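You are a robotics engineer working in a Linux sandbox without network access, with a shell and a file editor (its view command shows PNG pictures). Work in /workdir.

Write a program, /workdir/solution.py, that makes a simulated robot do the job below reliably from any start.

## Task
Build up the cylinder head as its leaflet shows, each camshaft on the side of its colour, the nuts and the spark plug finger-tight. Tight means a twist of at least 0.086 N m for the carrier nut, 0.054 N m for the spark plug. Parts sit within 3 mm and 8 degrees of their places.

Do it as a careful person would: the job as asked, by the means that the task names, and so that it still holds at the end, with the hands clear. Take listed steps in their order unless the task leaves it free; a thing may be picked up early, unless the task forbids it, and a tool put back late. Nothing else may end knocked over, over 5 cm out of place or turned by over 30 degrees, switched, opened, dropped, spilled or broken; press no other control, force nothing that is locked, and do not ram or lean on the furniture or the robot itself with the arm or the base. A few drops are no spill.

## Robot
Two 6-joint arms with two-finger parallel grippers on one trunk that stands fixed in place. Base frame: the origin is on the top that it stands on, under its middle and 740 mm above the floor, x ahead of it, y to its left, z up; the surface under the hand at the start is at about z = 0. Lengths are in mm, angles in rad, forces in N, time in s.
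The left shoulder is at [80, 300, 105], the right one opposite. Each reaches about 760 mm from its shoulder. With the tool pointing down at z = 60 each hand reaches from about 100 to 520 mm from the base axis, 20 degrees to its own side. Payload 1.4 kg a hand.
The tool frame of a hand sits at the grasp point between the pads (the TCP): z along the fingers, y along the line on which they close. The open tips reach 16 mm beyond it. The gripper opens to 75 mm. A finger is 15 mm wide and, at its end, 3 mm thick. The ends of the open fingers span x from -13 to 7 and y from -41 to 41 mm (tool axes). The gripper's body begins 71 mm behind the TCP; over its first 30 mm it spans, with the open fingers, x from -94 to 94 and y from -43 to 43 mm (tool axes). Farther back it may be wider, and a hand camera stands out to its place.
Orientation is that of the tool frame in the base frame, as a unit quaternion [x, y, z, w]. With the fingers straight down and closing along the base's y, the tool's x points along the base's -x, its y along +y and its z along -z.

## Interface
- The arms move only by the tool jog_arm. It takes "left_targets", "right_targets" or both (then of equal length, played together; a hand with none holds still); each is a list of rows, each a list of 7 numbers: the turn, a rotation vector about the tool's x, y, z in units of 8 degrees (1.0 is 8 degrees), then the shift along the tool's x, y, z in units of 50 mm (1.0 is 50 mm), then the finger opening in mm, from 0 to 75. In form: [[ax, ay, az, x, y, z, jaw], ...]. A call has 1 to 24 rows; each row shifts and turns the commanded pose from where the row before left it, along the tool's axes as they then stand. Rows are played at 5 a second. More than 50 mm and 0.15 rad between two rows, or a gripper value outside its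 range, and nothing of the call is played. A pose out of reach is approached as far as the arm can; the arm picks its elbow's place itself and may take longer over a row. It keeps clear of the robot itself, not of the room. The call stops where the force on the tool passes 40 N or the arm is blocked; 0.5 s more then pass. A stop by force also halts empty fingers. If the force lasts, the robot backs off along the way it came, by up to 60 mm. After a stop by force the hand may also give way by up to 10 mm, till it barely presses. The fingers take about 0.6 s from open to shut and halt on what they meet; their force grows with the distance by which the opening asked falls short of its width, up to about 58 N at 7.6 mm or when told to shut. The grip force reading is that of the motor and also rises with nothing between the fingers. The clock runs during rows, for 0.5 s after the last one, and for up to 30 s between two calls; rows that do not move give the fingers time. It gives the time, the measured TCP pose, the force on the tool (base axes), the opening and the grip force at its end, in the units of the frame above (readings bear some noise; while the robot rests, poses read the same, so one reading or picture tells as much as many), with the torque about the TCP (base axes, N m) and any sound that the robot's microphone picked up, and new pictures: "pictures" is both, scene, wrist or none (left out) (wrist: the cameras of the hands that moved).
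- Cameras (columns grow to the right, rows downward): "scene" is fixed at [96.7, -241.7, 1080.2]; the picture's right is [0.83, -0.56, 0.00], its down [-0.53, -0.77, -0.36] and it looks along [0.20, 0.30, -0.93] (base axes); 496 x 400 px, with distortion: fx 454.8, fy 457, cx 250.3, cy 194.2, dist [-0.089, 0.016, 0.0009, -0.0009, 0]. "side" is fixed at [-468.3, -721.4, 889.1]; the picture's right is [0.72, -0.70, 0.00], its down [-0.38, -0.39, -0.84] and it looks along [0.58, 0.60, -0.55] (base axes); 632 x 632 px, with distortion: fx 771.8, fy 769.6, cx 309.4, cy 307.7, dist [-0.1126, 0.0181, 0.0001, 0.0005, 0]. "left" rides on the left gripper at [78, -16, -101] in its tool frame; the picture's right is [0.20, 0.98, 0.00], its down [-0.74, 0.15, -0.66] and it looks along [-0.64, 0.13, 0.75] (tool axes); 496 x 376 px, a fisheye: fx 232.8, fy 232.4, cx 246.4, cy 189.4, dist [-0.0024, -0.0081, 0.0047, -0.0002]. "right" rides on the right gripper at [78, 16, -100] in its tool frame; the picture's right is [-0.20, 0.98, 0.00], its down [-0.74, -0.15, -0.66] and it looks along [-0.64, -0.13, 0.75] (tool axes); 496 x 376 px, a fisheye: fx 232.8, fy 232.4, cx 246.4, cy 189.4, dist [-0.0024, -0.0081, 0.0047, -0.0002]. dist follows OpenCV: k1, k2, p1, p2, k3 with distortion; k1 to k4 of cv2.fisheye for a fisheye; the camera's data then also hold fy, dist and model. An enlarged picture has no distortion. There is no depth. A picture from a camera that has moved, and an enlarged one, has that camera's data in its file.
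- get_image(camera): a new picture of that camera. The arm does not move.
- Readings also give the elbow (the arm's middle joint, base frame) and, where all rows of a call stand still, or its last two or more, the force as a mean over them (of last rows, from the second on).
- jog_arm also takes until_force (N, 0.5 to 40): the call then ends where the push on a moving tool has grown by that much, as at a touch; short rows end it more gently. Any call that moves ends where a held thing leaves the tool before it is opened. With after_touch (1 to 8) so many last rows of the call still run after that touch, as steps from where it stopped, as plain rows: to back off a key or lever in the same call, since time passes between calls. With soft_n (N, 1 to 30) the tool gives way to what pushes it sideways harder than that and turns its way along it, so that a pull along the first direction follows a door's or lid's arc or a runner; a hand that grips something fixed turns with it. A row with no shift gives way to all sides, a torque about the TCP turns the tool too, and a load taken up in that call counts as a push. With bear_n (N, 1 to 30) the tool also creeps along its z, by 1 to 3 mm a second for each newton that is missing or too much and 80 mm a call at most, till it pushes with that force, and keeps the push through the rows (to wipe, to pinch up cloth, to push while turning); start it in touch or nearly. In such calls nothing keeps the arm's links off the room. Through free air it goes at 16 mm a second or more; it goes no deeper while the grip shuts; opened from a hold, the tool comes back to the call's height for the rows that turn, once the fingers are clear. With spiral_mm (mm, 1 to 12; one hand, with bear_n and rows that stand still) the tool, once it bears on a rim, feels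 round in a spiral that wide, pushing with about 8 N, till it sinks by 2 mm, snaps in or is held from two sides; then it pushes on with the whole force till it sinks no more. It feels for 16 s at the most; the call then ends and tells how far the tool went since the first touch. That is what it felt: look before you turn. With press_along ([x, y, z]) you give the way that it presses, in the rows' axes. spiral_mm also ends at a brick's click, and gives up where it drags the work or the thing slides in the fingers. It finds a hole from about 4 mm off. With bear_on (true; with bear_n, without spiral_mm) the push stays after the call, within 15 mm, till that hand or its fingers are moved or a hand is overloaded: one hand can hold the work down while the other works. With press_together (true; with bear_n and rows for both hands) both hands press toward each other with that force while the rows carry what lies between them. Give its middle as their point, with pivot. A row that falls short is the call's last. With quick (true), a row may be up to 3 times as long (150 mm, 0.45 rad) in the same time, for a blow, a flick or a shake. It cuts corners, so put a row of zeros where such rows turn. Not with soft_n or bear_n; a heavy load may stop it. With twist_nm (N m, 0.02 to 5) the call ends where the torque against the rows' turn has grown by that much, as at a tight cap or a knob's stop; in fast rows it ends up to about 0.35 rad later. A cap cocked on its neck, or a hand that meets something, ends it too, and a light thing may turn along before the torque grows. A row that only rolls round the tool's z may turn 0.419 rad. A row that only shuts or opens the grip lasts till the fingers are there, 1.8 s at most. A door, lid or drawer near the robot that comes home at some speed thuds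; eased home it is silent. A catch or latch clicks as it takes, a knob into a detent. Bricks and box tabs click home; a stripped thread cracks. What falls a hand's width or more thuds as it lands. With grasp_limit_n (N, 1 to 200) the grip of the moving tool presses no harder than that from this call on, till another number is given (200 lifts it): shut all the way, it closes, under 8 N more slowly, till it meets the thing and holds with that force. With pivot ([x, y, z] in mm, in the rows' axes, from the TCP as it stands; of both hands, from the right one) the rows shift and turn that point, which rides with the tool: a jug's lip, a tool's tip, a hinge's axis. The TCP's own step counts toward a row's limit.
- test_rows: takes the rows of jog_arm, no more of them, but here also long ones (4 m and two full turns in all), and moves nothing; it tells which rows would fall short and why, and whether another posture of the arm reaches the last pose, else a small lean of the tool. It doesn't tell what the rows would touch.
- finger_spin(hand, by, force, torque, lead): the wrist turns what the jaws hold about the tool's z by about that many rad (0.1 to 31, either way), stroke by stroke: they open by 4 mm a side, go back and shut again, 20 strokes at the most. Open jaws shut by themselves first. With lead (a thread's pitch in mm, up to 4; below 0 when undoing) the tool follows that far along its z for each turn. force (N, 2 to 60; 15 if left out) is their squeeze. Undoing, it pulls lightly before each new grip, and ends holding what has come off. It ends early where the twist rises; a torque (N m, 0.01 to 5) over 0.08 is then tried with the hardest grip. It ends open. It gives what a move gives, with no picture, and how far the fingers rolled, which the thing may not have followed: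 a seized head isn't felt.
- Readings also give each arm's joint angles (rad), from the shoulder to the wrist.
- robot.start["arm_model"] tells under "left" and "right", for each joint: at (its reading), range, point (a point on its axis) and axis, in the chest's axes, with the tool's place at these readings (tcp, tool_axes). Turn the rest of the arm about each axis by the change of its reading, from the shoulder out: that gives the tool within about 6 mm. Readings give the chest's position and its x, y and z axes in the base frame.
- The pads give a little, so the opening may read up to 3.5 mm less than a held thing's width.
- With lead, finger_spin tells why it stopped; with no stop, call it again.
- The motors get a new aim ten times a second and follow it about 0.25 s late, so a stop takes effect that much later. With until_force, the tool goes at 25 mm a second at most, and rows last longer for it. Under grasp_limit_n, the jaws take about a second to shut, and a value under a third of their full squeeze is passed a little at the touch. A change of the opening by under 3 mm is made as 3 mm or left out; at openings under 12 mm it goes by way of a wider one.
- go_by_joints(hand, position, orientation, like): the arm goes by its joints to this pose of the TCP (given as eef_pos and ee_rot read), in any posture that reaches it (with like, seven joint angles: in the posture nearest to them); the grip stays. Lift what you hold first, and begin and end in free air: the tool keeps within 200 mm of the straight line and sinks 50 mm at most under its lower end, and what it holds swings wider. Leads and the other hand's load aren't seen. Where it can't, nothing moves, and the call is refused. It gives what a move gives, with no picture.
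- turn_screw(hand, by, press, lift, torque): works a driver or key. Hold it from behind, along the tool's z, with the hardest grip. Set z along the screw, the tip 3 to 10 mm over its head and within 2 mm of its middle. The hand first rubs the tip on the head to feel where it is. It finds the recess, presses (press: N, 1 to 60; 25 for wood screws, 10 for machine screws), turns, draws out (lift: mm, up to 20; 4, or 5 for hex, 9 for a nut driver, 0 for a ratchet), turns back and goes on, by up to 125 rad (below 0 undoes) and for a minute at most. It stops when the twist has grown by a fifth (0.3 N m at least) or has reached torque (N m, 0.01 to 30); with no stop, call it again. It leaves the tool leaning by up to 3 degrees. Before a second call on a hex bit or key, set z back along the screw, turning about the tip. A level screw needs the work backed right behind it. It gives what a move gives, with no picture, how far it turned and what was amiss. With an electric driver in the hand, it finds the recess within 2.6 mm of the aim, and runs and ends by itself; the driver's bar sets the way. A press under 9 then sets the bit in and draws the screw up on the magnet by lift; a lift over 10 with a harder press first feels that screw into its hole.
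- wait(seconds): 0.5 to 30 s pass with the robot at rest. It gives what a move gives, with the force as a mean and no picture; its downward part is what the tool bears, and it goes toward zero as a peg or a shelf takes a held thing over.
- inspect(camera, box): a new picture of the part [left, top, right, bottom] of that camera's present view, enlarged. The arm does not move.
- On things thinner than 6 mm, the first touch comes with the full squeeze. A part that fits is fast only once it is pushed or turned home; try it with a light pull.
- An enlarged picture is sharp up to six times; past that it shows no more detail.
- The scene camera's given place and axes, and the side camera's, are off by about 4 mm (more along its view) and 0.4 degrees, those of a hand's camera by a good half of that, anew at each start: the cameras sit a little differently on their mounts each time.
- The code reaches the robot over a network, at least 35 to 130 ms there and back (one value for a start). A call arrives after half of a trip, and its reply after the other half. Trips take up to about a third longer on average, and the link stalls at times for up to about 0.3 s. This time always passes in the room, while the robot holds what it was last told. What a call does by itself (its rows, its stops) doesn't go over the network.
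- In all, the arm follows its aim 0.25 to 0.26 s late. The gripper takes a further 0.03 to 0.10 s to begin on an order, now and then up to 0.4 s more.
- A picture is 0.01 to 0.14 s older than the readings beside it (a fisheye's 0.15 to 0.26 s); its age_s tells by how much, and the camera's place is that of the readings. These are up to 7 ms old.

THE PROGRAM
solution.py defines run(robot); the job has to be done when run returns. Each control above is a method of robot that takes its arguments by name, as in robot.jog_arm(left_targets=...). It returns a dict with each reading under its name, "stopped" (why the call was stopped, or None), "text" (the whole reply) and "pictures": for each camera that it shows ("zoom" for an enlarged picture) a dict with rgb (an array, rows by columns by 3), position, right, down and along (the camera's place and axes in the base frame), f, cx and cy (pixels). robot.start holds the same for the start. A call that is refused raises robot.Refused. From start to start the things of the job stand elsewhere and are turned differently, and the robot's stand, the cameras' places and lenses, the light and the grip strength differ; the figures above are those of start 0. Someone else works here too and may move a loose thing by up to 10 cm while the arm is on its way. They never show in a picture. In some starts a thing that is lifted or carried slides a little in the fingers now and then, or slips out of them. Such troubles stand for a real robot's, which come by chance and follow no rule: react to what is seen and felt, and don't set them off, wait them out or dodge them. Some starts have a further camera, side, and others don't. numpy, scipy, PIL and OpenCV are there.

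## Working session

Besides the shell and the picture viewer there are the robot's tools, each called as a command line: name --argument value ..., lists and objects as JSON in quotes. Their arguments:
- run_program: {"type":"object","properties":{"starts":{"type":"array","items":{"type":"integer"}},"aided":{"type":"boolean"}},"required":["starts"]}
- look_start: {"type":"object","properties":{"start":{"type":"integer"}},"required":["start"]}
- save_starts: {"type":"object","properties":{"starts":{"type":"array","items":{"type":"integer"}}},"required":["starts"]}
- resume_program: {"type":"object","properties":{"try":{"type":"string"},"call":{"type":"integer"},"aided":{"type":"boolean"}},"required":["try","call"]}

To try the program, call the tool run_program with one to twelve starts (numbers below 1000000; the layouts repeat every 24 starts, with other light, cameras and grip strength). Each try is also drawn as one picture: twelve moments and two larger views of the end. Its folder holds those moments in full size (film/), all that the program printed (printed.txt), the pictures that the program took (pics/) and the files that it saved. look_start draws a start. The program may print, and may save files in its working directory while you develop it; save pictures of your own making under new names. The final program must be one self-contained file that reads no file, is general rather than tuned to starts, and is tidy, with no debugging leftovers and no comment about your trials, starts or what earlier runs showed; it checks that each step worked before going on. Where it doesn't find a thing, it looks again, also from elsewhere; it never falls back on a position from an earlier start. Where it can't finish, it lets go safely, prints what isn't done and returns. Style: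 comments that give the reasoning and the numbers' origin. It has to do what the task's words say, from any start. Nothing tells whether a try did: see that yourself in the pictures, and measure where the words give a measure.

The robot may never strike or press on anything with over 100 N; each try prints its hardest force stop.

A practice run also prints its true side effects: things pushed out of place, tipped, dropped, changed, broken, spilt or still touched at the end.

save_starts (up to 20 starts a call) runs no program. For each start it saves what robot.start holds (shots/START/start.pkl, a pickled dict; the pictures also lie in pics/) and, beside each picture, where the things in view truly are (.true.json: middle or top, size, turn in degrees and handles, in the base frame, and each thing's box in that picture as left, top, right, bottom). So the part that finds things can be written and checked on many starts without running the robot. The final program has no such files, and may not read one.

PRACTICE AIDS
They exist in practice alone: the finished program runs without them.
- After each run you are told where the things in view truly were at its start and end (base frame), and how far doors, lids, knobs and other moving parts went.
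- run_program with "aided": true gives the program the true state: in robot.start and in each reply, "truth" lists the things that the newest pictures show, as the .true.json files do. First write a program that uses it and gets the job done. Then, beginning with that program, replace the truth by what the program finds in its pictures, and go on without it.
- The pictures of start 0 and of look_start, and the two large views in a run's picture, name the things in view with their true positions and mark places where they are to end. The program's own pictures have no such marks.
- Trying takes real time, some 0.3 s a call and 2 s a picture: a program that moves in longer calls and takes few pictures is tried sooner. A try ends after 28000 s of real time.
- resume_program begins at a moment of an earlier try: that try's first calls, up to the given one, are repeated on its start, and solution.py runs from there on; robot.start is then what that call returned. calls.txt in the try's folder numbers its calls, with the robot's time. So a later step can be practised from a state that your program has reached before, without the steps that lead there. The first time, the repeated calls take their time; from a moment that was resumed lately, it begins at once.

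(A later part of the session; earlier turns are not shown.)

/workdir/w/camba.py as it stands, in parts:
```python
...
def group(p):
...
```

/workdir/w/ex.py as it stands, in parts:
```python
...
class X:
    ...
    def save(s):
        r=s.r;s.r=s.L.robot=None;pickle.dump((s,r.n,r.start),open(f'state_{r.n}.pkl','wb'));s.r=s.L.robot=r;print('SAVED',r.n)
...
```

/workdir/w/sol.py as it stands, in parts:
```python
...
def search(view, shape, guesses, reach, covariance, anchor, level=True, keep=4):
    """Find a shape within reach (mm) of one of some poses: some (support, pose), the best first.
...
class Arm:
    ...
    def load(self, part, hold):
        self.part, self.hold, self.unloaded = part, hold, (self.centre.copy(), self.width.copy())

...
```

run_program --starts '[240,241,242,243,244,245,246,247,248,249]' --aided false

```text
start 240: the program ran to its end; ended at 2366 s after 1165 calls; force stops 0; side effects: none; picture: runs/057_start240/film.png
truly, at the start (base frame, mm): blue inlet camshaft middle [490.0, 107.0, 18.0], turned -109.0 degrees; red exhaust camshaft middle [371.0, 313.0, 34.0], turned -95.0 degrees; bucket tappet middle [577.0, 384.0, 11.0], turned 123.0 degrees; bucket tappet middle [173.0, 110.0, 11.0], turned 6.0 degrees; bucket tappet middle [214.0, 401.0, 11.0], turned 178.0 degrees; bucket tappet middle [278.0, 384.0, 11.0], turned -106.0 degrees; dowel pin middle [321.0, -3.0, 12.0], turned -107.0 degrees; cam carrier middle [637.0, -156.0, 9.0], turned -88.0 degrees; dowel pin middle [255.0, -98.0, 12.0], turned -17.0 degrees; cam carrier middle [162.0, -38.0, 9.0], turned -27.0 degrees; carrier nut middle [162.0, -196.0, 6.0], turned -83.0 degrees; carrier nut middle [248.0, 128.0, 6.0], turned -142.0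 degrees; carrier nut middle [407.0, -32.0, 6.0], turned -116.0 degrees; carrier nut middle [202.0, 233.0, 6.0], turned 136.0 degrees; spark plug middle [498.0, -82.0, 48.0], turned -101.0 degrees; double sliding gear middle [370.0, -330.0, 29.0], turned -90.0 degrees
truly, at the end (base frame, mm): blue inlet camshaft middle [403.0, 138.0, 98.0], turned -90.0 degrees; red exhaust camshaft middle [326.0, 138.0, 98.0], turned -90.0 degrees; bucket tappet middle [327.0, 149.0, 73.0], turned 32.0 degrees; bucket tappet middle [403.0, 111.0, 73.0], turned 141.0 degrees; bucket tappet middle [327.0, 110.0, 73.0], turned 178.0 degrees; bucket tappet middle [403.0, 149.0, 73.0], turned 149.0 degrees; cam carrier middle [365.0, 182.0, 107.0], turned 90.0 degrees; dowel pin middle [365.0, 182.0, 99.0], turned 13.0 degrees; cam carrier middle [365.0, 78.0, 107.0], turned 90.0 degrees; carrier nut middle [304.0, 78.0, 122.0], turned 4.0 degrees; carrier nut middle [304.0, 182.0, 122.0], turned -116.0 degrees; carrier nut middle [426.0, 78.0, 122.0], turned -116.0 degrees; carrier nut middle [426.0, 182.0, 122.0], turned -101.0 degrees; spark plug middle [365.0, 130.0, 99.0], turned -31.0 degrees
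The head is built up.

start 241: the program ran to its end; ended at 2762 s after 1378 calls; force stops 0; side effects: none; picture: runs/057_start241/film.png
truly, at the start (base frame, mm): blue inlet camshaft middle [439.0, 273.0, 34.0], turned -92.0 degrees; red exhaust camshaft middle [355.0, 276.0, 34.0], turned -92.0 degrees; bucket tappet middle [511.0, 327.0, 11.0], turned 85.0 degrees; bucket tappet middle [388.0, 384.0, 11.0], turned -6.0 degrees; bucket tappet middle [158.0, 44.0, 11.0], turned -123.0 degrees; bucket tappet middle [232.0, 30.0, 11.0], turned 144.0 degrees; dowel pin middle [503.0, -171.0, 12.0], turned -22.0 degrees; cam carrier middle [352.0, -60.0, 9.0], turned -104.0 degrees; dowel pin middle [209.0, 75.0, 12.0], turned -25.0 degrees; cam carrier middle [578.0, -214.0, 9.0], turned -100.0 degrees; carrier nut middle [120.0, -155.0, 6.0], turned -93.0 degrees; carrier nut middle [321.0, -202.0, 6.0], turned 37.0 degrees; carrier nut middle [494.0, 11.0, 6.0], turned 157.0 degrees; carrier nut middle [175.0, 250.0, 6.0], turned -19.0 degrees; spark plug middle [484.0, -130.0, 48.0], turned -91.0 degrees; large golden gear middle [377.0, -285.0, 19.0], turned -90.0 degrees
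truly, at the end (base frame, mm): blue inlet camshaft middle [402.0, 88.0, 98.0], turned -90.0 degrees; red exhaust camshaft middle [326.0, 88.0, 98.0], turned -90.0 degrees; bucket tappet middle [403.0, 99.0, 73.0], turned -5.0 degrees; bucket tappet middle [327.0, 99.0, 73.0], turned -156.0 degrees; bucket tappet middle [327.0, 61.0, 73.0], turned -92.0 degrees; bucket tappet middle [403.0, 61.0, 73.0], turned -52.0 degrees; dowel pin middle [365.0, 132.0, 99.0], turned -7.0 degrees; cam carrier middle [365.0, 29.0, 107.0], turned -90.0 degrees; dowel pin middle [365.0, 28.0, 99.0], turned 64.0 degrees; cam carrier middle [365.0, 133.0, 107.0], turned 90.0 degrees; carrier nut middle [304.0, 28.0, 122.0], turned 5.0 degrees; carrier nut middle [426.0, 132.0, 122.0], turned 124.0 degrees; carrier nut middle [426.0, 28.0, 122.0], turned -128.0 degrees; carrier nut middle [304.0, 132.0, 122.0], turned 65.0 degrees; spark plug middle [365.0, 80.0, 99.0], turned -16.0 degrees
The head is built up.

start 242: the program ran to its end; ended at 2170 s after 1039 calls; force stops 0; side effects: none; picture: runs/057_start242/film.png
truly, at the start (base frame, mm): blue inlet camshaft middle [353.0, 529.0, 34.0], turned -92.0 degrees; red exhaust camshaft middle [269.0, 532.0, 34.0], turned -92.0 degrees; bucket tappet middle [446.0, 319.0, 11.0], turned 4.0 degrees; bucket tappet middle [199.0, 478.0, 11.0], turned -165.0 degrees; bucket tappet middle [158.0, 535.0, 11.0], turned -59.0 degrees; bucket tappet middle [435.0, 543.0, 11.0], turned -24.0 degrees; dowel pin middle [333.0, 407.0, 22.0], turned -141.0 degrees; cam carrier middle [161.0, 372.0, 9.0], turned 173.0 degrees; dowel pin middle [442.0, 205.0, 12.0], turned -92.0 degrees; cam carrier middle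 [328.0, 233.0, 9.0], turned -90.0 degrees; carrier nut middle [189.0, 236.0, 6.0], turned -136.0 degrees; carrier nut middle [311.0, 95.0, 6.0], turned 51.0 degrees; carrier nut middle [269.0, 156.0, 6.0], turned -64.0 degrees; carrier nut middle [184.0, 95.0, 6.0], turned -34.0 degrees; spark plug middle [402.0, 88.0, 48.0], turned -111.0 degrees; gearbox mainshaft middle [315.0, -250.0, 104.0], turned -90.0 degrees
truly, at the end (base frame, mm): blue inlet camshaft middle [352.0, 338.0, 98.0], turned -90.0 degrees; red exhaust camshaft middle [276.0, 338.0, 98.0], turned -90.0 degrees; bucket tappet middle [353.0, 311.0, 73.0], turned 109.0 degrees; bucket tappet middle [353.0, 349.0, 73.0], turned 46.0 degrees; bucket tappet middle [277.0, 311.0, 73.0], turned -74.0 degrees; bucket tappet middle [277.0, 349.0, 73.0], turned -84.0 degrees; cam carrier middle [315.0, 382.0, 107.0], turned 90.0 degrees; dowel pin middle [315.0, 382.0, 99.0], turned -91.0 degrees; cam carrier middle [314.0, 278.0, 107.0], turned -90.0 degrees; carrier nut middle [254.0, 382.0, 122.0], turned -25.0 degrees; carrier nut middle [376.0, 382.0, 122.0], turned 53.0 degrees; carrier nut middle [376.0, 278.0, 122.0], turned 79.0 degrees; carrier nut middle [254.0, 278.0, 122.0], turned 49.0 degrees; spark plug middle [315.0, 330.0, 99.0], turned -14.0 degrees; end cover middle [245.0, -610.0, 14.0], turned -90.0 degrees
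The head is built up.

start 243: the program ran to its end; ended at 2545 s after 1248 calls; force stops 0; side effects: none; picture: runs/057_start243/film.png
truly, at the start (base frame, mm): blue inlet camshaft middle [503.0, 256.0, 34.0], turned -93.0 degrees; red exhaust camshaft middle [420.0, 260.0, 34.0], turned -93.0 degrees; bucket tappet middle [203.0, 308.0, 11.0], turned -31.0 degrees; bucket tappet middle [163.0, 31.0, 11.0], turned -132.0 degrees; bucket tappet middle [124.0, 155.0, 11.0], turned 88.0 degrees; bucket tappet middle [245.0, 180.0, 11.0], turned 91.0 degrees; dowel pin middle [354.0, -58.0, 12.0], turned -30.0 degrees; cam carrier middle [241.0, 29.0, 9.0], turned 25.0 degrees; dowel pin middle [379.0, -183.0, 12.0], turned 134.0 degrees; cam carrier middle [352.0, -124.0, 9.0], turned 72.0 degrees; carrier nut middle [218.0, -120.0, 6.0], turned 82.0 degrees; carrier nut middle [409.0, -41.0, 6.0], turned 83.0 degrees; carrier nut middle [117.0, -109.0, 6.0], turned 81.0 degrees; carrier nut middle [248.0, -170.0, 6.0], turned 20.0 degrees; spark plug middle [477.0, -133.0, 48.0], turned -110.0 degrees; large golden gear middle [377.0, -285.0, 19.0], turned -90.0 degrees
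truly, at the end (base frame, mm): blue inlet camshaft middle [403.0, 88.0, 98.0], turned -90.0 degrees; red exhaust camshaft middle [327.0, 89.0, 98.0], turned -90.0 degrees; bucket tappet middle [327.0, 99.0, 73.0], turned -106.0 degrees; bucket tappet middle [403.0, 99.0, 73.0], turned -147.0 degrees; bucket tappet middle [327.0, 61.0, 73.0], turned 148.0 degrees; bucket tappet middle [403.0, 61.0, 73.0], turned 106.0 degrees; dowel pin middle [365.0, 28.0, 99.0], turned 13.0 degrees; cam carrier middle [365.0, 27.0, 107.0], turned 90.0 degrees; cam carrier middle [365.0, 132.0, 107.0], turned 90.0 degrees; carrier nut middle [304.0, 132.0, 122.0], turned 124.0 degrees; carrier nut middle [426.0, 28.0, 122.0], turned 124.0 degrees; carrier nut middle [304.0, 28.0, 122.0], turned 169.0 degrees; carrier nut middle [426.0, 132.0, 122.0], turned 124.0 degrees; spark plug middle [365.0, 80.0, 99.0], turned -30.0 degrees
The head is built up.

start 244: the program ran to its end; ended at 2462 s after 1247 calls; force stops 0; side effects: none; picture: runs/057_start244/film.png
truly, at the start (base frame, mm): blue inlet camshaft middle [510.0, 280.0, 34.0], turned -90.0 degrees; red exhaust camshaft middle [189.0, 2.0, 18.0], turned -176.0 degrees; bucket tappet middle [239.0, 286.0, 11.0], turned -106.0 degrees; bucket tappet middle [122.0, 140.0, 11.0], turned -95.0 degrees; bucket tappet middle [241.0, 195.0, 11.0], turned 108.0 degrees; bucket tappet middle [162.0, 277.0, 11.0], turned -129.0 degrees; dowel pin middle [372.0, -184.0, 12.0], turned 7.0 degrees; cam carrier middle [291.0, -101.0, 9.0], turned -125.0 degrees; dowel pin middle [520.0, 157.0, 12.0], turned -54.0 degrees; cam carrier middle [500.0, 18.0, 9.0], turned -18.0 degrees; carrier nut middle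 [537.0, -213.0, 6.0], turned 51.0 degrees; carrier nut middle [532.0, -126.0, 6.0], turned 19.0 degrees; carrier nut middle [345.0, 194.0, 6.0], turned -3.0 degrees; carrier nut middle [188.0, -115.0, 6.0], turned 138.0 degrees; spark plug middle [459.0, -168.0, 48.0], turned -94.0 degrees; large golden gear middle [377.0, -285.0, 19.0], turned -90.0 degrees
truly, at the end (base frame, mm): blue inlet camshaft middle [404.0, 89.0, 98.0], turned -90.0 degrees; red exhaust camshaft middle [328.0, 89.0, 98.0], turned -90.0 degrees; bucket tappet middle [403.0, 99.0, 73.0], turned 179.0 degrees; bucket tappet middle [327.0, 61.0, 73.0], turned -6.0 degrees; bucket tappet middle [403.0, 61.0, 73.0], turned 168.0 degrees; bucket tappet middle [327.0, 100.0, 73.0], turned 95.0 degrees; dowel pin middle [365.0, 132.0, 99.0], turned 7.0 degrees; cam carrier middle [365.0, 132.0, 107.0], turned -90.0 degrees; dowel pin middle [365.0, 28.0, 99.0], turned -9.0 degrees; cam carrier middle [366.0, 28.0, 107.0], turned 90.0 degrees; carrier nut middle [304.0, 28.0, 122.0], turned 140.0 degrees; carrier nut middle [426.0, 132.0, 122.0], turned 64.0 degrees; carrier nut middle [426.0, 28.0, 122.0], turned -11.0 degrees; carrier nut middle [304.0, 132.0, 122.0], turned -116.0 degrees; spark plug middle [365.0, 80.0, 99.0], turned -16.0 degrees
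The head is built up.

start 245: the program ran to its end; ended at 2289 s after 1086 calls; force stops 0; side effects: none; picture: runs/057_start245/film.png
truly, at the start (base frame, mm): blue inlet camshaft middle [400.0, 419.0, 34.0], turned -91.0 degrees; red exhaust camshaft middle [180.0, 300.0, 18.0], turned -97.0 degrees; bucket tappet middle [213.0, 415.0, 11.0], turned -138.0 degrees; bucket tappet middle [476.0, 492.0, 11.0], turned 79.0 degrees; bucket tappet middle [453.0, 163.0, 11.0], turned -118.0 degrees; bucket tappet middle [242.0, 472.0, 11.0], turned 172.0 degrees; dowel pin middle [470.0, 318.0, 12.0], turned 66.0 degrees; cam carrier middle [215.0, 77.0, 9.0], turned -85.0 degrees; dowel pin middle [151.0, 203.0, 12.0], turned 153.0 degrees; cam carrier middle [46.0, 130.0, 9.0], turned 55.0 degrees; carrier nut middle [458.0, 94.0, 6.0], turned 88.0 degrees; carrier nut middle [394.0, 87.0, 6.0], turned 30.0 degrees; carrier nut middle [178.0, 159.0, 6.0], turned -13.0 degrees; carrier nut middle [340.0, 47.0, 6.0], turned 35.0 degrees; spark plug middle [459.0, -29.0, 48.0], turned -97.0 degrees; bronze bush middle [405.0, -238.0, 20.0], turned -90.0 degrees
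truly, at the end (base frame, mm): blue inlet camshaft middle [352.0, 237.0, 98.0], turned -90.0 degrees; red exhaust camshaft middle [276.0, 237.0, 98.0], turned -90.0 degrees; bucket tappet middle [353.0, 249.0, 73.0], turned 101.0 degrees; bucket tappet middle [277.0, 249.0, 73.0], turned 33.0 degrees; bucket tappet middle [353.0, 211.0, 73.0], turned -59.0 degrees; bucket tappet middle [277.0, 211.0, 73.0], turned 142.0 degrees; dowel pin middle [315.0, 282.0, 99.0], turned 97.0 degrees; cam carrier middle [315.0, 178.0, 107.0], turned -90.0 degrees; dowel pin middle [315.0, 178.0, 99.0], turned -87.0 degrees; cam carrier middle [314.0, 282.0, 107.0], turned 90.0 degrees; carrier nut middle [376.0, 282.0, 122.0], turned -161.0 degrees; carrier nut middle [376.0, 178.0, 122.0], turned 79.0 degrees; carrier nut middle [254.0, 282.0, 122.0], turned 80.0 degrees; carrier nut middle [254.0, 178.0, 122.0], turned 79.0 degrees; spark plug middle [315.0, 230.0, 99.0], turned -13.0 degrees; end cover middle [245.0, -710.0, 14.0], turned -90.0 degrees
The head is built up.

start 246: the program ran to its end; ended at 2754 s after 1385 calls; force stops 0; side effects: none; picture: runs/057_start246/film.png
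truly, at the start (base frame, mm): blue inlet camshaft middle [433.0, 279.0, 34.0], turned -91.0 degrees; red exhaust camshaft middle [235.0, 288.0, 18.0], turned 104.0 degrees; bucket tappet middle [502.0, 213.0, 11.0], turned 17.0 degrees; bucket tappet middle [499.0, 155.0, 11.0], turned 86.0 degrees; bucket tappet middle [289.0, 336.0, 11.0], turned -21.0 degrees; bucket tappet middle [287.0, 237.0, 11.0], turned 110.0 degrees; dowel pin middle [252.0, -210.0, 12.0], turned 133.0 degrees; cam carrier middle [192.0, 114.0, 9.0], turned -121.0 degrees; dowel pin middle [342.0, -134.0, 12.0], turned -127.0 degrees; cam carrier middle [279.0, -94.0, 9.0], turned 11.0 degrees; carrier nut middle [347.0, -41.0, 6.0], turned 18.0 degrees; carrier nut middle [136.0, -95.0, 6.0], turned 103.0 degrees; carrier nut middle [495.0, 45.0, 6.0], turned 97.0 degrees; carrier nut middle [453.0, -64.0, 6.0], turned -127.0 degrees; spark plug middle [513.0, -126.0, 48.0], turned -87.0 degrees; large golden gear middle [377.0, -285.0, 19.0], turned -90.0 degrees
truly, at the end (base frame, mm): blue inlet camshaft middle [403.0, 88.0, 98.0], turned -90.0 degrees; red exhaust camshaft middle [326.0, 88.0, 98.0], turned -90.0 degrees; bucket tappet middle [403.0, 99.0, 73.0], turned -58.0 degrees; bucket tappet middle [403.0, 61.0, 73.0], turned 86.0 degrees; bucket tappet middle [327.0, 99.0, 73.0], turned -81.0 degrees; bucket tappet middle [327.0, 61.0, 73.0], turned 155.0 degrees; dowel pin middle [365.0, 132.0, 99.0], turned 160.0 degrees; cam carrier middle [365.0, 133.0, 107.0], turned -90.0 degrees; dowel pin middle [365.0, 28.0, 99.0], turned -52.0 degrees; cam carrier middle [365.0, 29.0, 107.0], turned 90.0 degrees; carrier nut middle [304.0, 132.0, 122.0], turned 64.0 degrees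; carrier nut middle [304.0, 28.0, 122.0], turned -175.0 degrees; carrier nut middle [426.0, 28.0, 122.0], turned -176.0 degrees; carrier nut middle [426.0, 132.0, 122.0], turned -116.0 degrees; spark plug middle [365.0, 80.0, 99.0], turned -4.0 degrees
The head is built up.

start 247: the program ran to its end; ended at 2643 s after 1312 calls; force stops 0; side effects: none; picture: runs/057_start247/film.png
truly, at the start (base frame, mm): blue inlet camshaft middle [493.0, 71.0, 18.0], turned 104.0 degrees; red exhaust camshaft middle [398.0, 259.0, 34.0], turned -89.0 degrees; bucket tappet middle [231.0, 222.0, 11.0], turned -71.0 degrees; bucket tappet middle [251.0, 356.0, 11.0], turned -137.0 degrees; bucket tappet middle [315.0, 214.0, 11.0], turned -86.0 degrees; bucket tappet middle [282.0, 268.0, 11.0], turned -176.0 degrees; dowel pin middle [560.0, -204.0, 12.0], turned -165.0 degrees; cam carrier middle [158.0, 45.0, 9.0], turned -8.0 degrees; dowel pin middle [253.0, -185.0, 12.0], turned 96.0 degrees; cam carrier middle [353.0, -119.0, 9.0], turned -67.0 degrees; carrier nut middle [374.0, -33.0, 6.0], turned -54.0 degrees; carrier nut middle [515.0, -48.0, 6.0], turned 28.0 degrees; carrier nut middle [533.0, 89.0, 6.0], turned -1.0 degrees; carrier nut middle [154.0, -62.0, 6.0], turned -132.0 degrees; spark plug middle [473.0, -172.0, 48.0], turned -83.0 degrees; large golden gear middle [377.0, -285.0, 19.0], turned -90.0 degrees
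truly, at the end (base frame, mm): blue inlet camshaft middle [402.0, 88.0, 98.0], turned -90.0 degrees; red exhaust camshaft middle [327.0, 89.0, 98.0], turned -90.0 degrees; bucket tappet middle [327.0, 61.0, 73.0], turned -11.0 degrees; bucket tappet middle [327.0, 99.0, 73.0], turned 163.0 degrees; bucket tappet middle [403.0, 61.0, 73.0], turned -12.0 degrees; bucket tappet middle [403.0, 99.0, 73.0], turned 94.0 degrees; dowel pin middle [365.0, 132.0, 99.0], turned -150.0 degrees; cam carrier middle [365.0, 133.0, 107.0], turned 90.0 degrees; dowel pin middle [365.0, 28.0, 99.0], turned 126.0 degrees; cam carrier middle [365.0, 27.0, 107.0], turned -90.0 degrees; carrier nut middle [426.0, 28.0, 122.0], turned -71.0 degrees; carrier nut middle [426.0, 132.0, 122.0], turned 124.0 degrees; carrier nut middle [304.0, 132.0, 122.0], turned 64.0 degrees; carrier nut middle [304.0, 28.0, 122.0], turned -56.0 degrees; spark plug middle [365.0, 80.0, 99.0], turned -29.0 degrees
The head is built up.

start 248: the program ran to its end; ended at 2319 s after 1161 calls; force stops 0; side effects: none; picture: runs/057_start248/film.png
truly, at the start (base frame, mm): blue inlet camshaft middle [408.0, 583.0, 34.0], turned -91.0 degrees; red exhaust camshaft middle [142.0, 580.0, 18.0], turned -123.0 degrees; bucket tappet middle [129.0, 415.0, 11.0], turned -154.0 degrees; bucket tappet middle [532.0, 572.0, 11.0], turned 158.0 degrees; bucket tappet middle [486.0, 642.0, 11.0], turned 162.0 degrees; bucket tappet middle [248.0, 385.0, 11.0], turned 170.0 degrees; dowel pin middle [267.0, 134.0, 12.0], turned 27.0 degrees; cam carrier middle [384.0, 229.0, 9.0], turned 112.0 degrees; cam carrier middle [161.0, 182.0, 9.0], turned 156.0 degrees; carrier nut middle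 [568.0, 97.0, 6.0], turned 92.0 degrees; carrier nut middle [536.0, 148.0, 6.0], turned -67.0 degrees; carrier nut middle [423.0, 139.0, 6.0], turned 51.0 degrees; carrier nut middle [243.0, 283.0, 6.0], turned -54.0 degrees; spark plug middle [487.0, 142.0, 48.0], turned -90.0 degrees; gearbox mainshaft middle [365.0, -200.0, 104.0], turned -90.0 degrees; black gear middle [377.0, -415.0, 19.0], turned -90.0 degrees
truly, at the end (base frame, mm): blue inlet camshaft middle [402.0, 388.0, 98.0], turned -90.0 degrees; red exhaust camshaft middle [326.0, 387.0, 98.0], turned -90.0 degrees; bucket tappet middle [326.0, 361.0, 73.0], turned 131.0 degrees; bucket tappet middle [403.0, 399.0, 73.0], turned 83.0 degrees; bucket tappet middle [327.0, 399.0, 73.0], turned -153.0 degrees; bucket tappet middle [403.0, 361.0, 73.0], turned -155.0 degrees; dowel pin middle [365.0, 432.0, 99.0], turned 72.0 degrees; cam carrier middle [365.0, 329.0, 107.0], turned 90.0 degrees; cam carrier middle [365.0, 432.0, 107.0], turned -90.0 degrees; carrier nut middle [304.0, 328.0, 122.0], turned 170.0 degrees; carrier nut middle [426.0, 432.0, 122.0], turned -10.0 degrees; carrier nut middle [304.0, 432.0, 122.0], turned 80.0 degrees; carrier nut middle [426.0, 328.0, 122.0], turned 80.0 degrees; spark plug middle [365.0, 380.0, 99.0], turned 15.0 degrees
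The head is built up.

start 249: the program ran to its end; ended at 2555 s after 1331 calls; force stops 0; side effects: none; picture: runs/057_start249/film.png
truly, at the start (base frame, mm): blue inlet camshaft middle [452.0, 285.0, 34.0], turned -90.0 degrees; red exhaust camshaft middle [368.0, 285.0, 34.0], turned -90.0 degrees; bucket tappet middle [313.0, 243.0, 11.0], turned -104.0 degrees; bucket tappet middle [536.0, 183.0, 11.0], turned 98.0 degrees; bucket tappet middle [128.0, 242.0, 11.0], turned 97.0 degrees; bucket tappet middle [515.0, 336.0, 11.0], turned 86.0 degrees; dowel pin middle [236.0, 129.0, 12.0], turned -93.0 degrees; cam carrier middle [318.0, -116.0, 9.0], turned 133.0 degrees; dowel pin middle [515.0, 24.0, 12.0], turned 154.0 degrees; cam carrier middle [267.0, 226.0, 9.0], turned 176.0 degrees; carrier nut middle [269.0, -24.0, 6.0], turned 0.0 degrees; carrier nut middle [522.0, -8.0, 6.0], turned 1.0 degrees; carrier nut middle [157.0, 78.0, 6.0], turned 109.0 degrees; carrier nut middle [547.0, -192.0, 6.0], turned 139.0 degrees; spark plug middle [426.0, -123.0, 48.0], turned -101.0 degrees; large golden gear middle [377.0, -285.0, 19.0], turned -90.0 degrees
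truly, at the end (base frame, mm): blue inlet camshaft middle [404.0, 87.0, 98.0], turned -90.0 degrees; red exhaust camshaft middle [326.0, 87.0, 98.0], turned -90.0 degrees; bucket tappet middle [403.0, 99.0, 73.0], turned 167.0 degrees; bucket tappet middle [403.0, 61.0, 73.0], turned 38.0 degrees; bucket tappet middle [327.0, 61.0, 73.0], turned 156.0 degrees; bucket tappet middle [327.0, 99.0, 73.0], turned 41.0 degrees; dowel pin middle [365.0, 132.0, 99.0], turned -51.0 degrees; cam carrier middle [365.0, 28.0, 107.0], turned -90.0 degrees; dowel pin middle [365.0, 28.0, 99.0], turned -116.0 degrees; cam carrier middle [365.0, 132.0, 107.0], turned -90.0 degrees; carrier nut middle [426.0, 132.0, 122.0], turned 4.0 degrees; carrier nut middle [426.0, 28.0, 122.0], turned -11.0 degrees; carrier nut middle [304.0, 132.0, 122.0], turned -175.0 degrees; carrier nut middle [304.0, 28.0, 122.0], turned -171.0 degrees; spark plug middle [365.0, 80.0, 99.0], turned -15.0 degrees
The head is built up.
```

View /workdir/runs/057_start240/film.png

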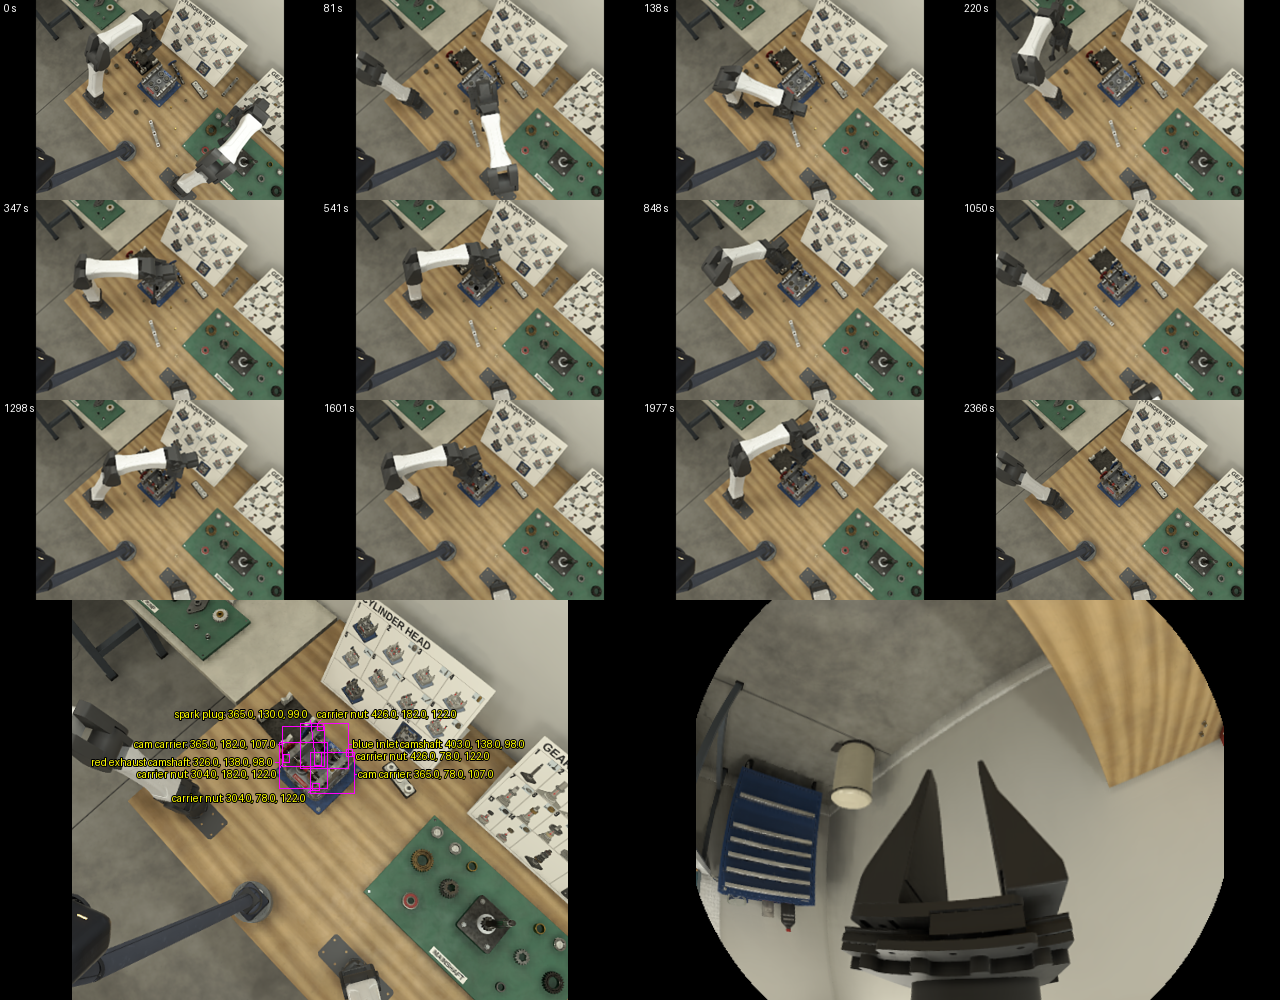

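```bash
cd /workdir/runs; ls 057_start240 057_start240/film; ls 057_start240/pics | tail -8; for d in 057*; do echo $d $(cat $d/printed.txt | tr '\n' '|'); done; head -5 057_start240/calls.txt; tail -5 057_start240/calls.txt; grep -h -o -i -E 'left the tool|slip[a-z]*|thud|crack|stopped[^,;]*' 057*/calls.txt | sort | uniq -c
```

```text
057_start240:
calls.txt
film
film.png
pics
printed.txt
solution.py

057_start240/film:
00_0s.png
01_81s.png
02_138s.png
03_220s.png
04_347s.png
05_541s.png
06_848s.png
07_1050s.png
08_1298s.png
09_1601s.png
10_1977s.png
11_2366s.png
981_zoom.json
981_zoom.png
982_zoom.json
982_zoom.png
992_zoom.json
992_zoom.png
994_zoom.json
994_zoom.png
057_start240 The head is built up.|
057_start241 The head is built up.|
057_start242 The head is built up.|
057_start243 The head is built up.|
057_start244 The head is built up.|
057_start245 The head is built up.|
057_start246 The head is built up.|
057_start247 The head is built up.|
057_start248 The head is built up.|
057_start249 The head is built up.|
1 2.8 s jog_arm
2 3.6 s go_by_joints
3 9.0 s jog_arm
4 10.0 s jog_arm
5 12.8 s jog_arm
1161 2356.2 s inspect
1162 2356.7 s test_rows
1163 2359.5 s jog_arm
1164 2364.9 s jog_arm
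1165 2366.3 s jog_arm
```

```bash
cd /workdir/runs; for s in 240 242 243 248; do ls 057_start$s/pics | grep png | sort -n | tail -12 | tr '\n' ' '; echo; done; grep -n 'def \|^class ' ../src/80_job.py
```

```text
1135_zoom.png 1142_zoom.png 1143_zoom.png 1147_zoom.png 1168_zoom.png 1169_zoom.png 1191_zoom.png 1192_zoom.png 1208_zoom.png 1209_zoom.png 1226_zoom.png 1227_zoom.png 
1010_zoom.png 1016_zoom.png 1017_zoom.png 1022_zoom.png 1040_zoom.png 1041_zoom.png 1057_zoom.png 1058_zoom.png 1075_zoom.png 1076_zoom.png 1096_zoom.png 1097_zoom.png 
1215_zoom.png 1216_zoom.png 1220_zoom.png 1242_zoom.png 1243_zoom.png 1244_zoom.png 1261_zoom.png 1262_zoom.png 1282_zoom.png 1283_zoom.png 1308_zoom.png 1309_zoom.png 
1137_zoom.png 1138_zoom.png 1143_zoom.png 1164_zoom.png 1165_zoom.png 1182_zoom.png 1183_zoom.png 1200_zoom.png 1201_zoom.png 1222_zoom.png 1223_zoom.png 1224_zoom.png 
22:class Job:
23:    def __init__(self, robot):
32:    def swing(self, arm, outward):
39:    def park(self):
47:    def use(self, arm):
55:    def go(self, T):
63:    def rise(self, by, learn=0):
74:    def begin(self):
101:    def calibrate(self):
133:    def overview(self):
141:    def vantages(self, places, chances):
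159:    def find(self, found, looks):
193:    def register(self, point=None, radius=105, bare=False):
226:    def examine(self, part, reach, seat=None):
253:    def miss(self, part):
257:    def pinpoint(self, part, reach):
262:    def confirm(self, part, seat, there=True):
277:    def check_hold(self, fresh=False):
290:    def approach(self, part, grasp, within):
300:    def fetch(self, part, seat):
350:    def gauge(self, hole):
370:    def aim(self, place):
384:    def lower(self, place, start, enough):
397:    def let_go(self, opening):
408:    def set_down(self, place, opening, rack=None):
430:    def deliver(self, seat):
480:    def turn(self, place, hold, start, end, jaw=None):
489:    def tighten(self, part, seat):
540:    def recover(self):
562:    def advance(self, kind, colour, seat):
594:    def persist(self, move, tries):
608:    def install(self, step):
616:    def leave(self):
625:def run(robot):
```

```bash
cd /workdir/runs; python3 - <<'EOF'
from PIL import Image, ImageDraw
import glob,re
W=Image.new('RGB',(4*400,4*330))
for r,s in enumerate([240,242,243,248]):
    fs=sorted(glob.glob(f'057_start{s}/pics/*_zoom.png'),key=lambda f:int(re.search(r'(\d+)_zoom',f).group(1)))
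    for c,f in enumerate([fs[-7],fs[-5],fs[-3],fs[-1]]):
        im=Image.open(f); im.thumbnail((400,330)); d=ImageDraw.Draw(im); d.text((3,3),f,fill=(255,255,0))
        W.paste(im,(c*400,r*330))
W.save('/workdir/w/chk057.png')
EOF
sed -n 475,660p ../src/80_job.py | grep -v '# DEV$'
```

```text
            self.turn(place, arm.hold, (-3.0, 0), (-3.4, station.stroke))
        self.let_go(station.opening)
        part.askew = kind is CAMSHAFT
        self.confirm(part, seat)

    def turn(self, place, hold, start, end, jaw=None):
        """Turn the hand about a part's axis, between two (height, clockwise angle) pairs."""
        arm = self.arm
        marks = np.linspace(start, end, int(abs(end[1] - start[1]) / (7.9 * DEG)) + 2)[1:]
        path = [arm.joints_for(place @ shift(z=z) @ rot_z(-angle) @ inv(hold), 0.01) for z, angle in marks]
        if any(q is None for q in path):
            raise Trouble("the wrist cannot make the stroke")
        arm.follow(path, 0.4 * (arm.gap > 17 and jaw is None), jaw)

    def tighten(self, part, seat):
        """Screw a part home stroke by stroke, till it is down and resists."""
        station = Plan(self.world, self.arms, part, seat).screwing()
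        arm, kind, place, stroke = station.arm, part.kind, station.place, station.stroke
        self.use(arm)
        travel, pitch = kind.thread
        hold, lead = inv(station.grasp.pose), pitch * stroke / (2 * np.pi)
        height = offset(part, seat)[0][2]
        arm.jaw = opening = station.opening + 2               # room for a nut's corners
        T = shift(z=height) @ place @ station.grasp.pose
        self.attempt, part.pose = T, shift(z=height) @ place
        self.go(shift(z=overhead(kind, part.pose, T) + 8) @ T)
        self.register()
        self.approach(part, station.grasp, 1.2)
        arm.move(T, 6.0, 0)
        twists, firm = [FREE_TWIST] * 3, False
        for count in range(int(2 * travel / lead) + 6):
            arm.settle(shift(z=height) @ place @ inv(hold), hold[:3, 3], 1.3, 1.3, 2 * DEG, 4 * DEG, 4)
            if count % 5 == 4:
                part.pose = shift(z=height) @ place
                self.register(part.middle, 75)
                self.examine(part, 5, seat)
                height = max(offset(part, seat)[0][2], 0.0)
            press = 3.0 if height > travel - pitch else 0.5
            # Near the end the stroke is made in short steps, to feel the twist rise before the jaws slip.
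            marks = np.linspace((height - press, 0), (height - press - lead, stroke),
                                2 if height > lead + 0.7 else round(stroke / (15 * DEG)) + 1)
            for start, end in zip(marks, marks[1:]):
                self.turn(place, hold, start, end, jaw=0 if arm.jaw else None)
                twists.append(arm.reply[arm.name + "_moment"][2])
                # One reading is only good to 0.03 N m, so three are taken together.
                firm = np.mean(twists[-3:]) > min(np.median(twists), 1.5 * FREE_TWIST) + TIGHT_TWIST
                if firm:
                    break
            if arm.gap < 4:
                raise Trouble(f"the fingers lost the {kind.name}")
            height = max(height - lead, 0.0)
            arm.release(opening)
            if firm:
                break
            self.turn(place, hold, (height, end[1]), (height, 0))
        part.pose = shift(z=height) @ place
        self.rise(overhead(kind, part.pose, arm.pose) + 3)
        self.confirm(part, seat)
        part.tight = firm and offset(part, seat)[0][2] < 1.2
        if not part.tight:
            raise Trouble(f"the {kind.name} did not screw home")

    def recover(self):
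        """After a step has failed: note what the hand holds, get it into free air and know its command."""
        arm = self.arm
        if self.attempt is not None:
            self.world.failures.append(self.attempt)
        if arm is None:
            return
        if not arm.sure:
            self.rise(25)
            arm.anchor()
        if arm.part:
            arm.part.misses += 1
        if arm.part and arm.gap < 4:
            arm.part.pose = arm.pose @ arm.hold
            self.world.lose(arm.part)
            arm.unload()
        if not arm.part:
            if arm.jaw == 0:
                arm.release(max(arm.gap + 9, 20))
            self.rise(25)

    # -- the steps ---------------------------------------------------------------------------
    def advance(self, kind, colour, seat):
        """Make the next move toward filling a seat. Tells whether it is filled."""
        world = self.world
        if self.arm and self.arm.part:
            return self.deliver(seat)
        # A part that has just gone missing is sought first, for it may lie in the way, or in the seat.
        if world.lost and not world.lost[-1].sought:
            self.find(lambda: not world.lacks(kind), 8)
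            for part in world.lost:
                part.sought = True
        if not self.find(lambda: world.loose(kind, colour), 40):
            raise Impasse(f"no {kind.name} is to be found")
        part = min(world.loose(kind, colour),
                   key=lambda p: (not world.on_head(p.middle), p.tries // 3, norm(p.middle - seat[:3, 3])))
        away, angle = offset(part, seat)
        if not part.checked and world.on_head(part.middle) and norm(away[:2]) < 8:
            self.use(self.arms[0])
            self.confirm(part, seat, there=False)
        elif kind.thread and norm(away[:2]) < 3 and away[2] < kind.thread[0] + 2:
            part.seated = part.tight
            if not part.tight:
                self.tighten(part, seat)
        # Of the 3 mm and 8 degrees that the task allows, some is left for the measure's own error.
        elif norm(away[:2]) < 2.4 and -3 < away[2] < 1.8 and angle < 5.5 * DEG:
            part.seated = True
        else:
            part.tries += 1
            self.fetch(part, seat)
        if part.seated:
            part.pose = seat @ shift(*away[:2]) if kind.long else seat
        return part.seated

    def persist(self, move, tries):
        """Make a move again and again, whatever goes wrong in it, till it tells that it is through."""
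        for _ in range(tries):
            try:
                self.attempt = None
                if move():
                    return True
            except (Trouble, self.robot.Refused, np.linalg.LinAlgError) as trouble:
                self.trouble = str(trouble)
                with suppress(Trouble):
                    self.recover()
        return False

    def install(self, step):
        kind, colour, seat = step
        self.trouble = "it would not stay in its seat"
        if not self.persist(lambda: self.advance(kind, colour, self.world.head @ seat), TRIES):
            raise Impasse(f"a {kind.name} could not be fitted ({self.trouble})")
        self.done.append(step)

    def leave(self):
        """Make the next move toward empty hands and parked arms. Tells whether they are."""
        arm = self.arm
        if arm and arm.part:
            self.set_down(arm.part.origin, arm.gap + 9)
        self.park()
        return True


def run(robot):
    job = Job(robot)
    try:
        job.begin()
        for step in STEPS:
            job.install(step)
    except Exception as reason:                   # whatever it is, the hands have to be cleared
        print(f"Stopped: {reason}.")
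    if not job.persist(job.leave, 4):
        print(f"The arms could not be cleared away: {job.trouble}.")
    left = Counter(f"{colour or ''} {kind.name}".strip() for kind, colour, _ in STEPS[len(job.done):])
    print("Not done: " + ", ".join(f"{n} x {name}" for name, n in left.items()) if left else "The head is built up.")
```

View /workdir/w/chk057.png

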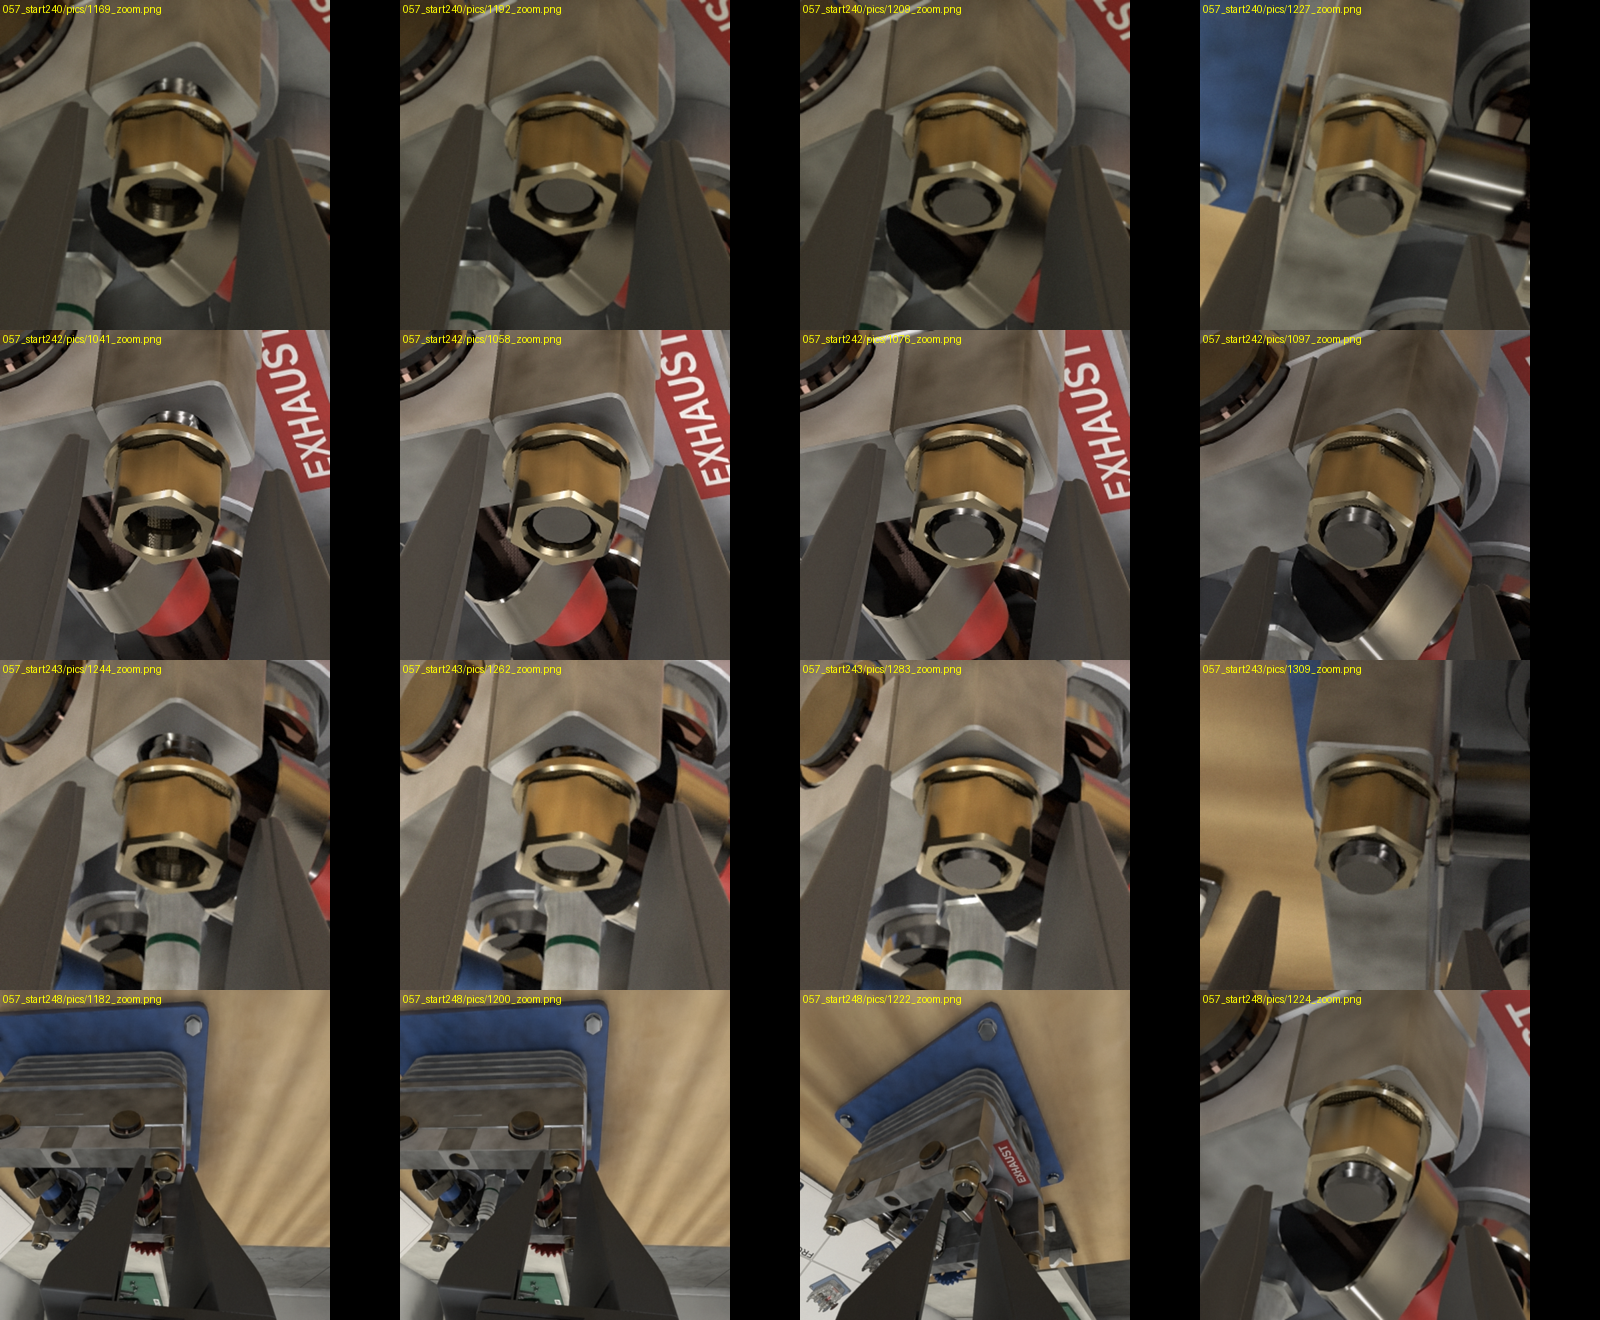

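```bash
cd /workdir/runs; python3 - <<'EOF'
from PIL import Image, ImageDraw
import glob,re,json
import numpy as np
heads={240:(365,130),242:(315,330),243:(365,80),248:(365,380)}
print(json.load(open('057_start240/pics/994_zoom.json')))
for s,(hx,hy) in heads.items():
    fs=sorted(glob.glob(f'057_start{s}/pics/*_zoom.png'),key=lambda f:int(re.search(r'(\d+)_zoom',f).group(1)))
    print(s,len(fs))
EOF
```

```text
{'position': [363.6, 99.9, 231.0], 'right': [-0.8169, 0.5751, -0.0435], 'down': [0.3079, 0.4985, 0.8104], 'along': [0.4877, 0.6486, -0.5843], 'f': 525.0, 'cx': 249.0, 'cy': 356.1, 'age_s': 0.203}
240 214
242 214
243 238
248 208
```

```bash
cd /workdir/runs; python3 - <<'EOF'
from PIL import Image, ImageDraw
import glob,re,json
import numpy as np
heads={240:(365,130),242:(315,330),243:(365,80),248:(365,380)}
W=Image.new('RGB',(12*130,4*150))
for r,(s,(hx,hy)) in enumerate(heads.items()):
    fs=sorted(glob.glob(f'057_start{s}/pics/*_zoom.png'),key=lambda f:int(re.search(r'(\d+)_zoom',f).group(1)))
    N=int(re.search(r'(\d+)_zoom',fs[-1]).group(1))
    P=np.array([hx,hy-52,105.]); out=[]
    for f in fs:
        n=int(re.search(r'(\d+)_zoom',f).group(1))
        if not 0.28*N<n<0.62*N: continue
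        j=json.load(open(f.replace('png','json'))); d=P-np.array(j['position']); z=d@j['along']
        if z<=0: continue
        u=j['cx']+j['f']*(d@j['right'])/z; v=j['cy']+j['f']*(d@j['down'])/z
        im=Image.open(f); R=j['f']*32/z
        if R<u<im.width-R and R<v<im.height-R and z<350: out.append((n,im.crop((int(u-R),int(v-R),int(u+R),int(v+R))).resize((130,130))))
    idx=np.linspace(0,len(out)-1,min(12,len(out))).astype(int)
    for c,i in enumerate(idx):
        W.paste(out[i][1],(c*130,r*150+18)); ImageDraw.Draw(W).text((c*130+2,r*150+3),f'{s}:{out[i][0]}',fill=(255,255,0))
W.save('/workdir/w/chk057b.png')
EOF
```

```text
(no output)
```

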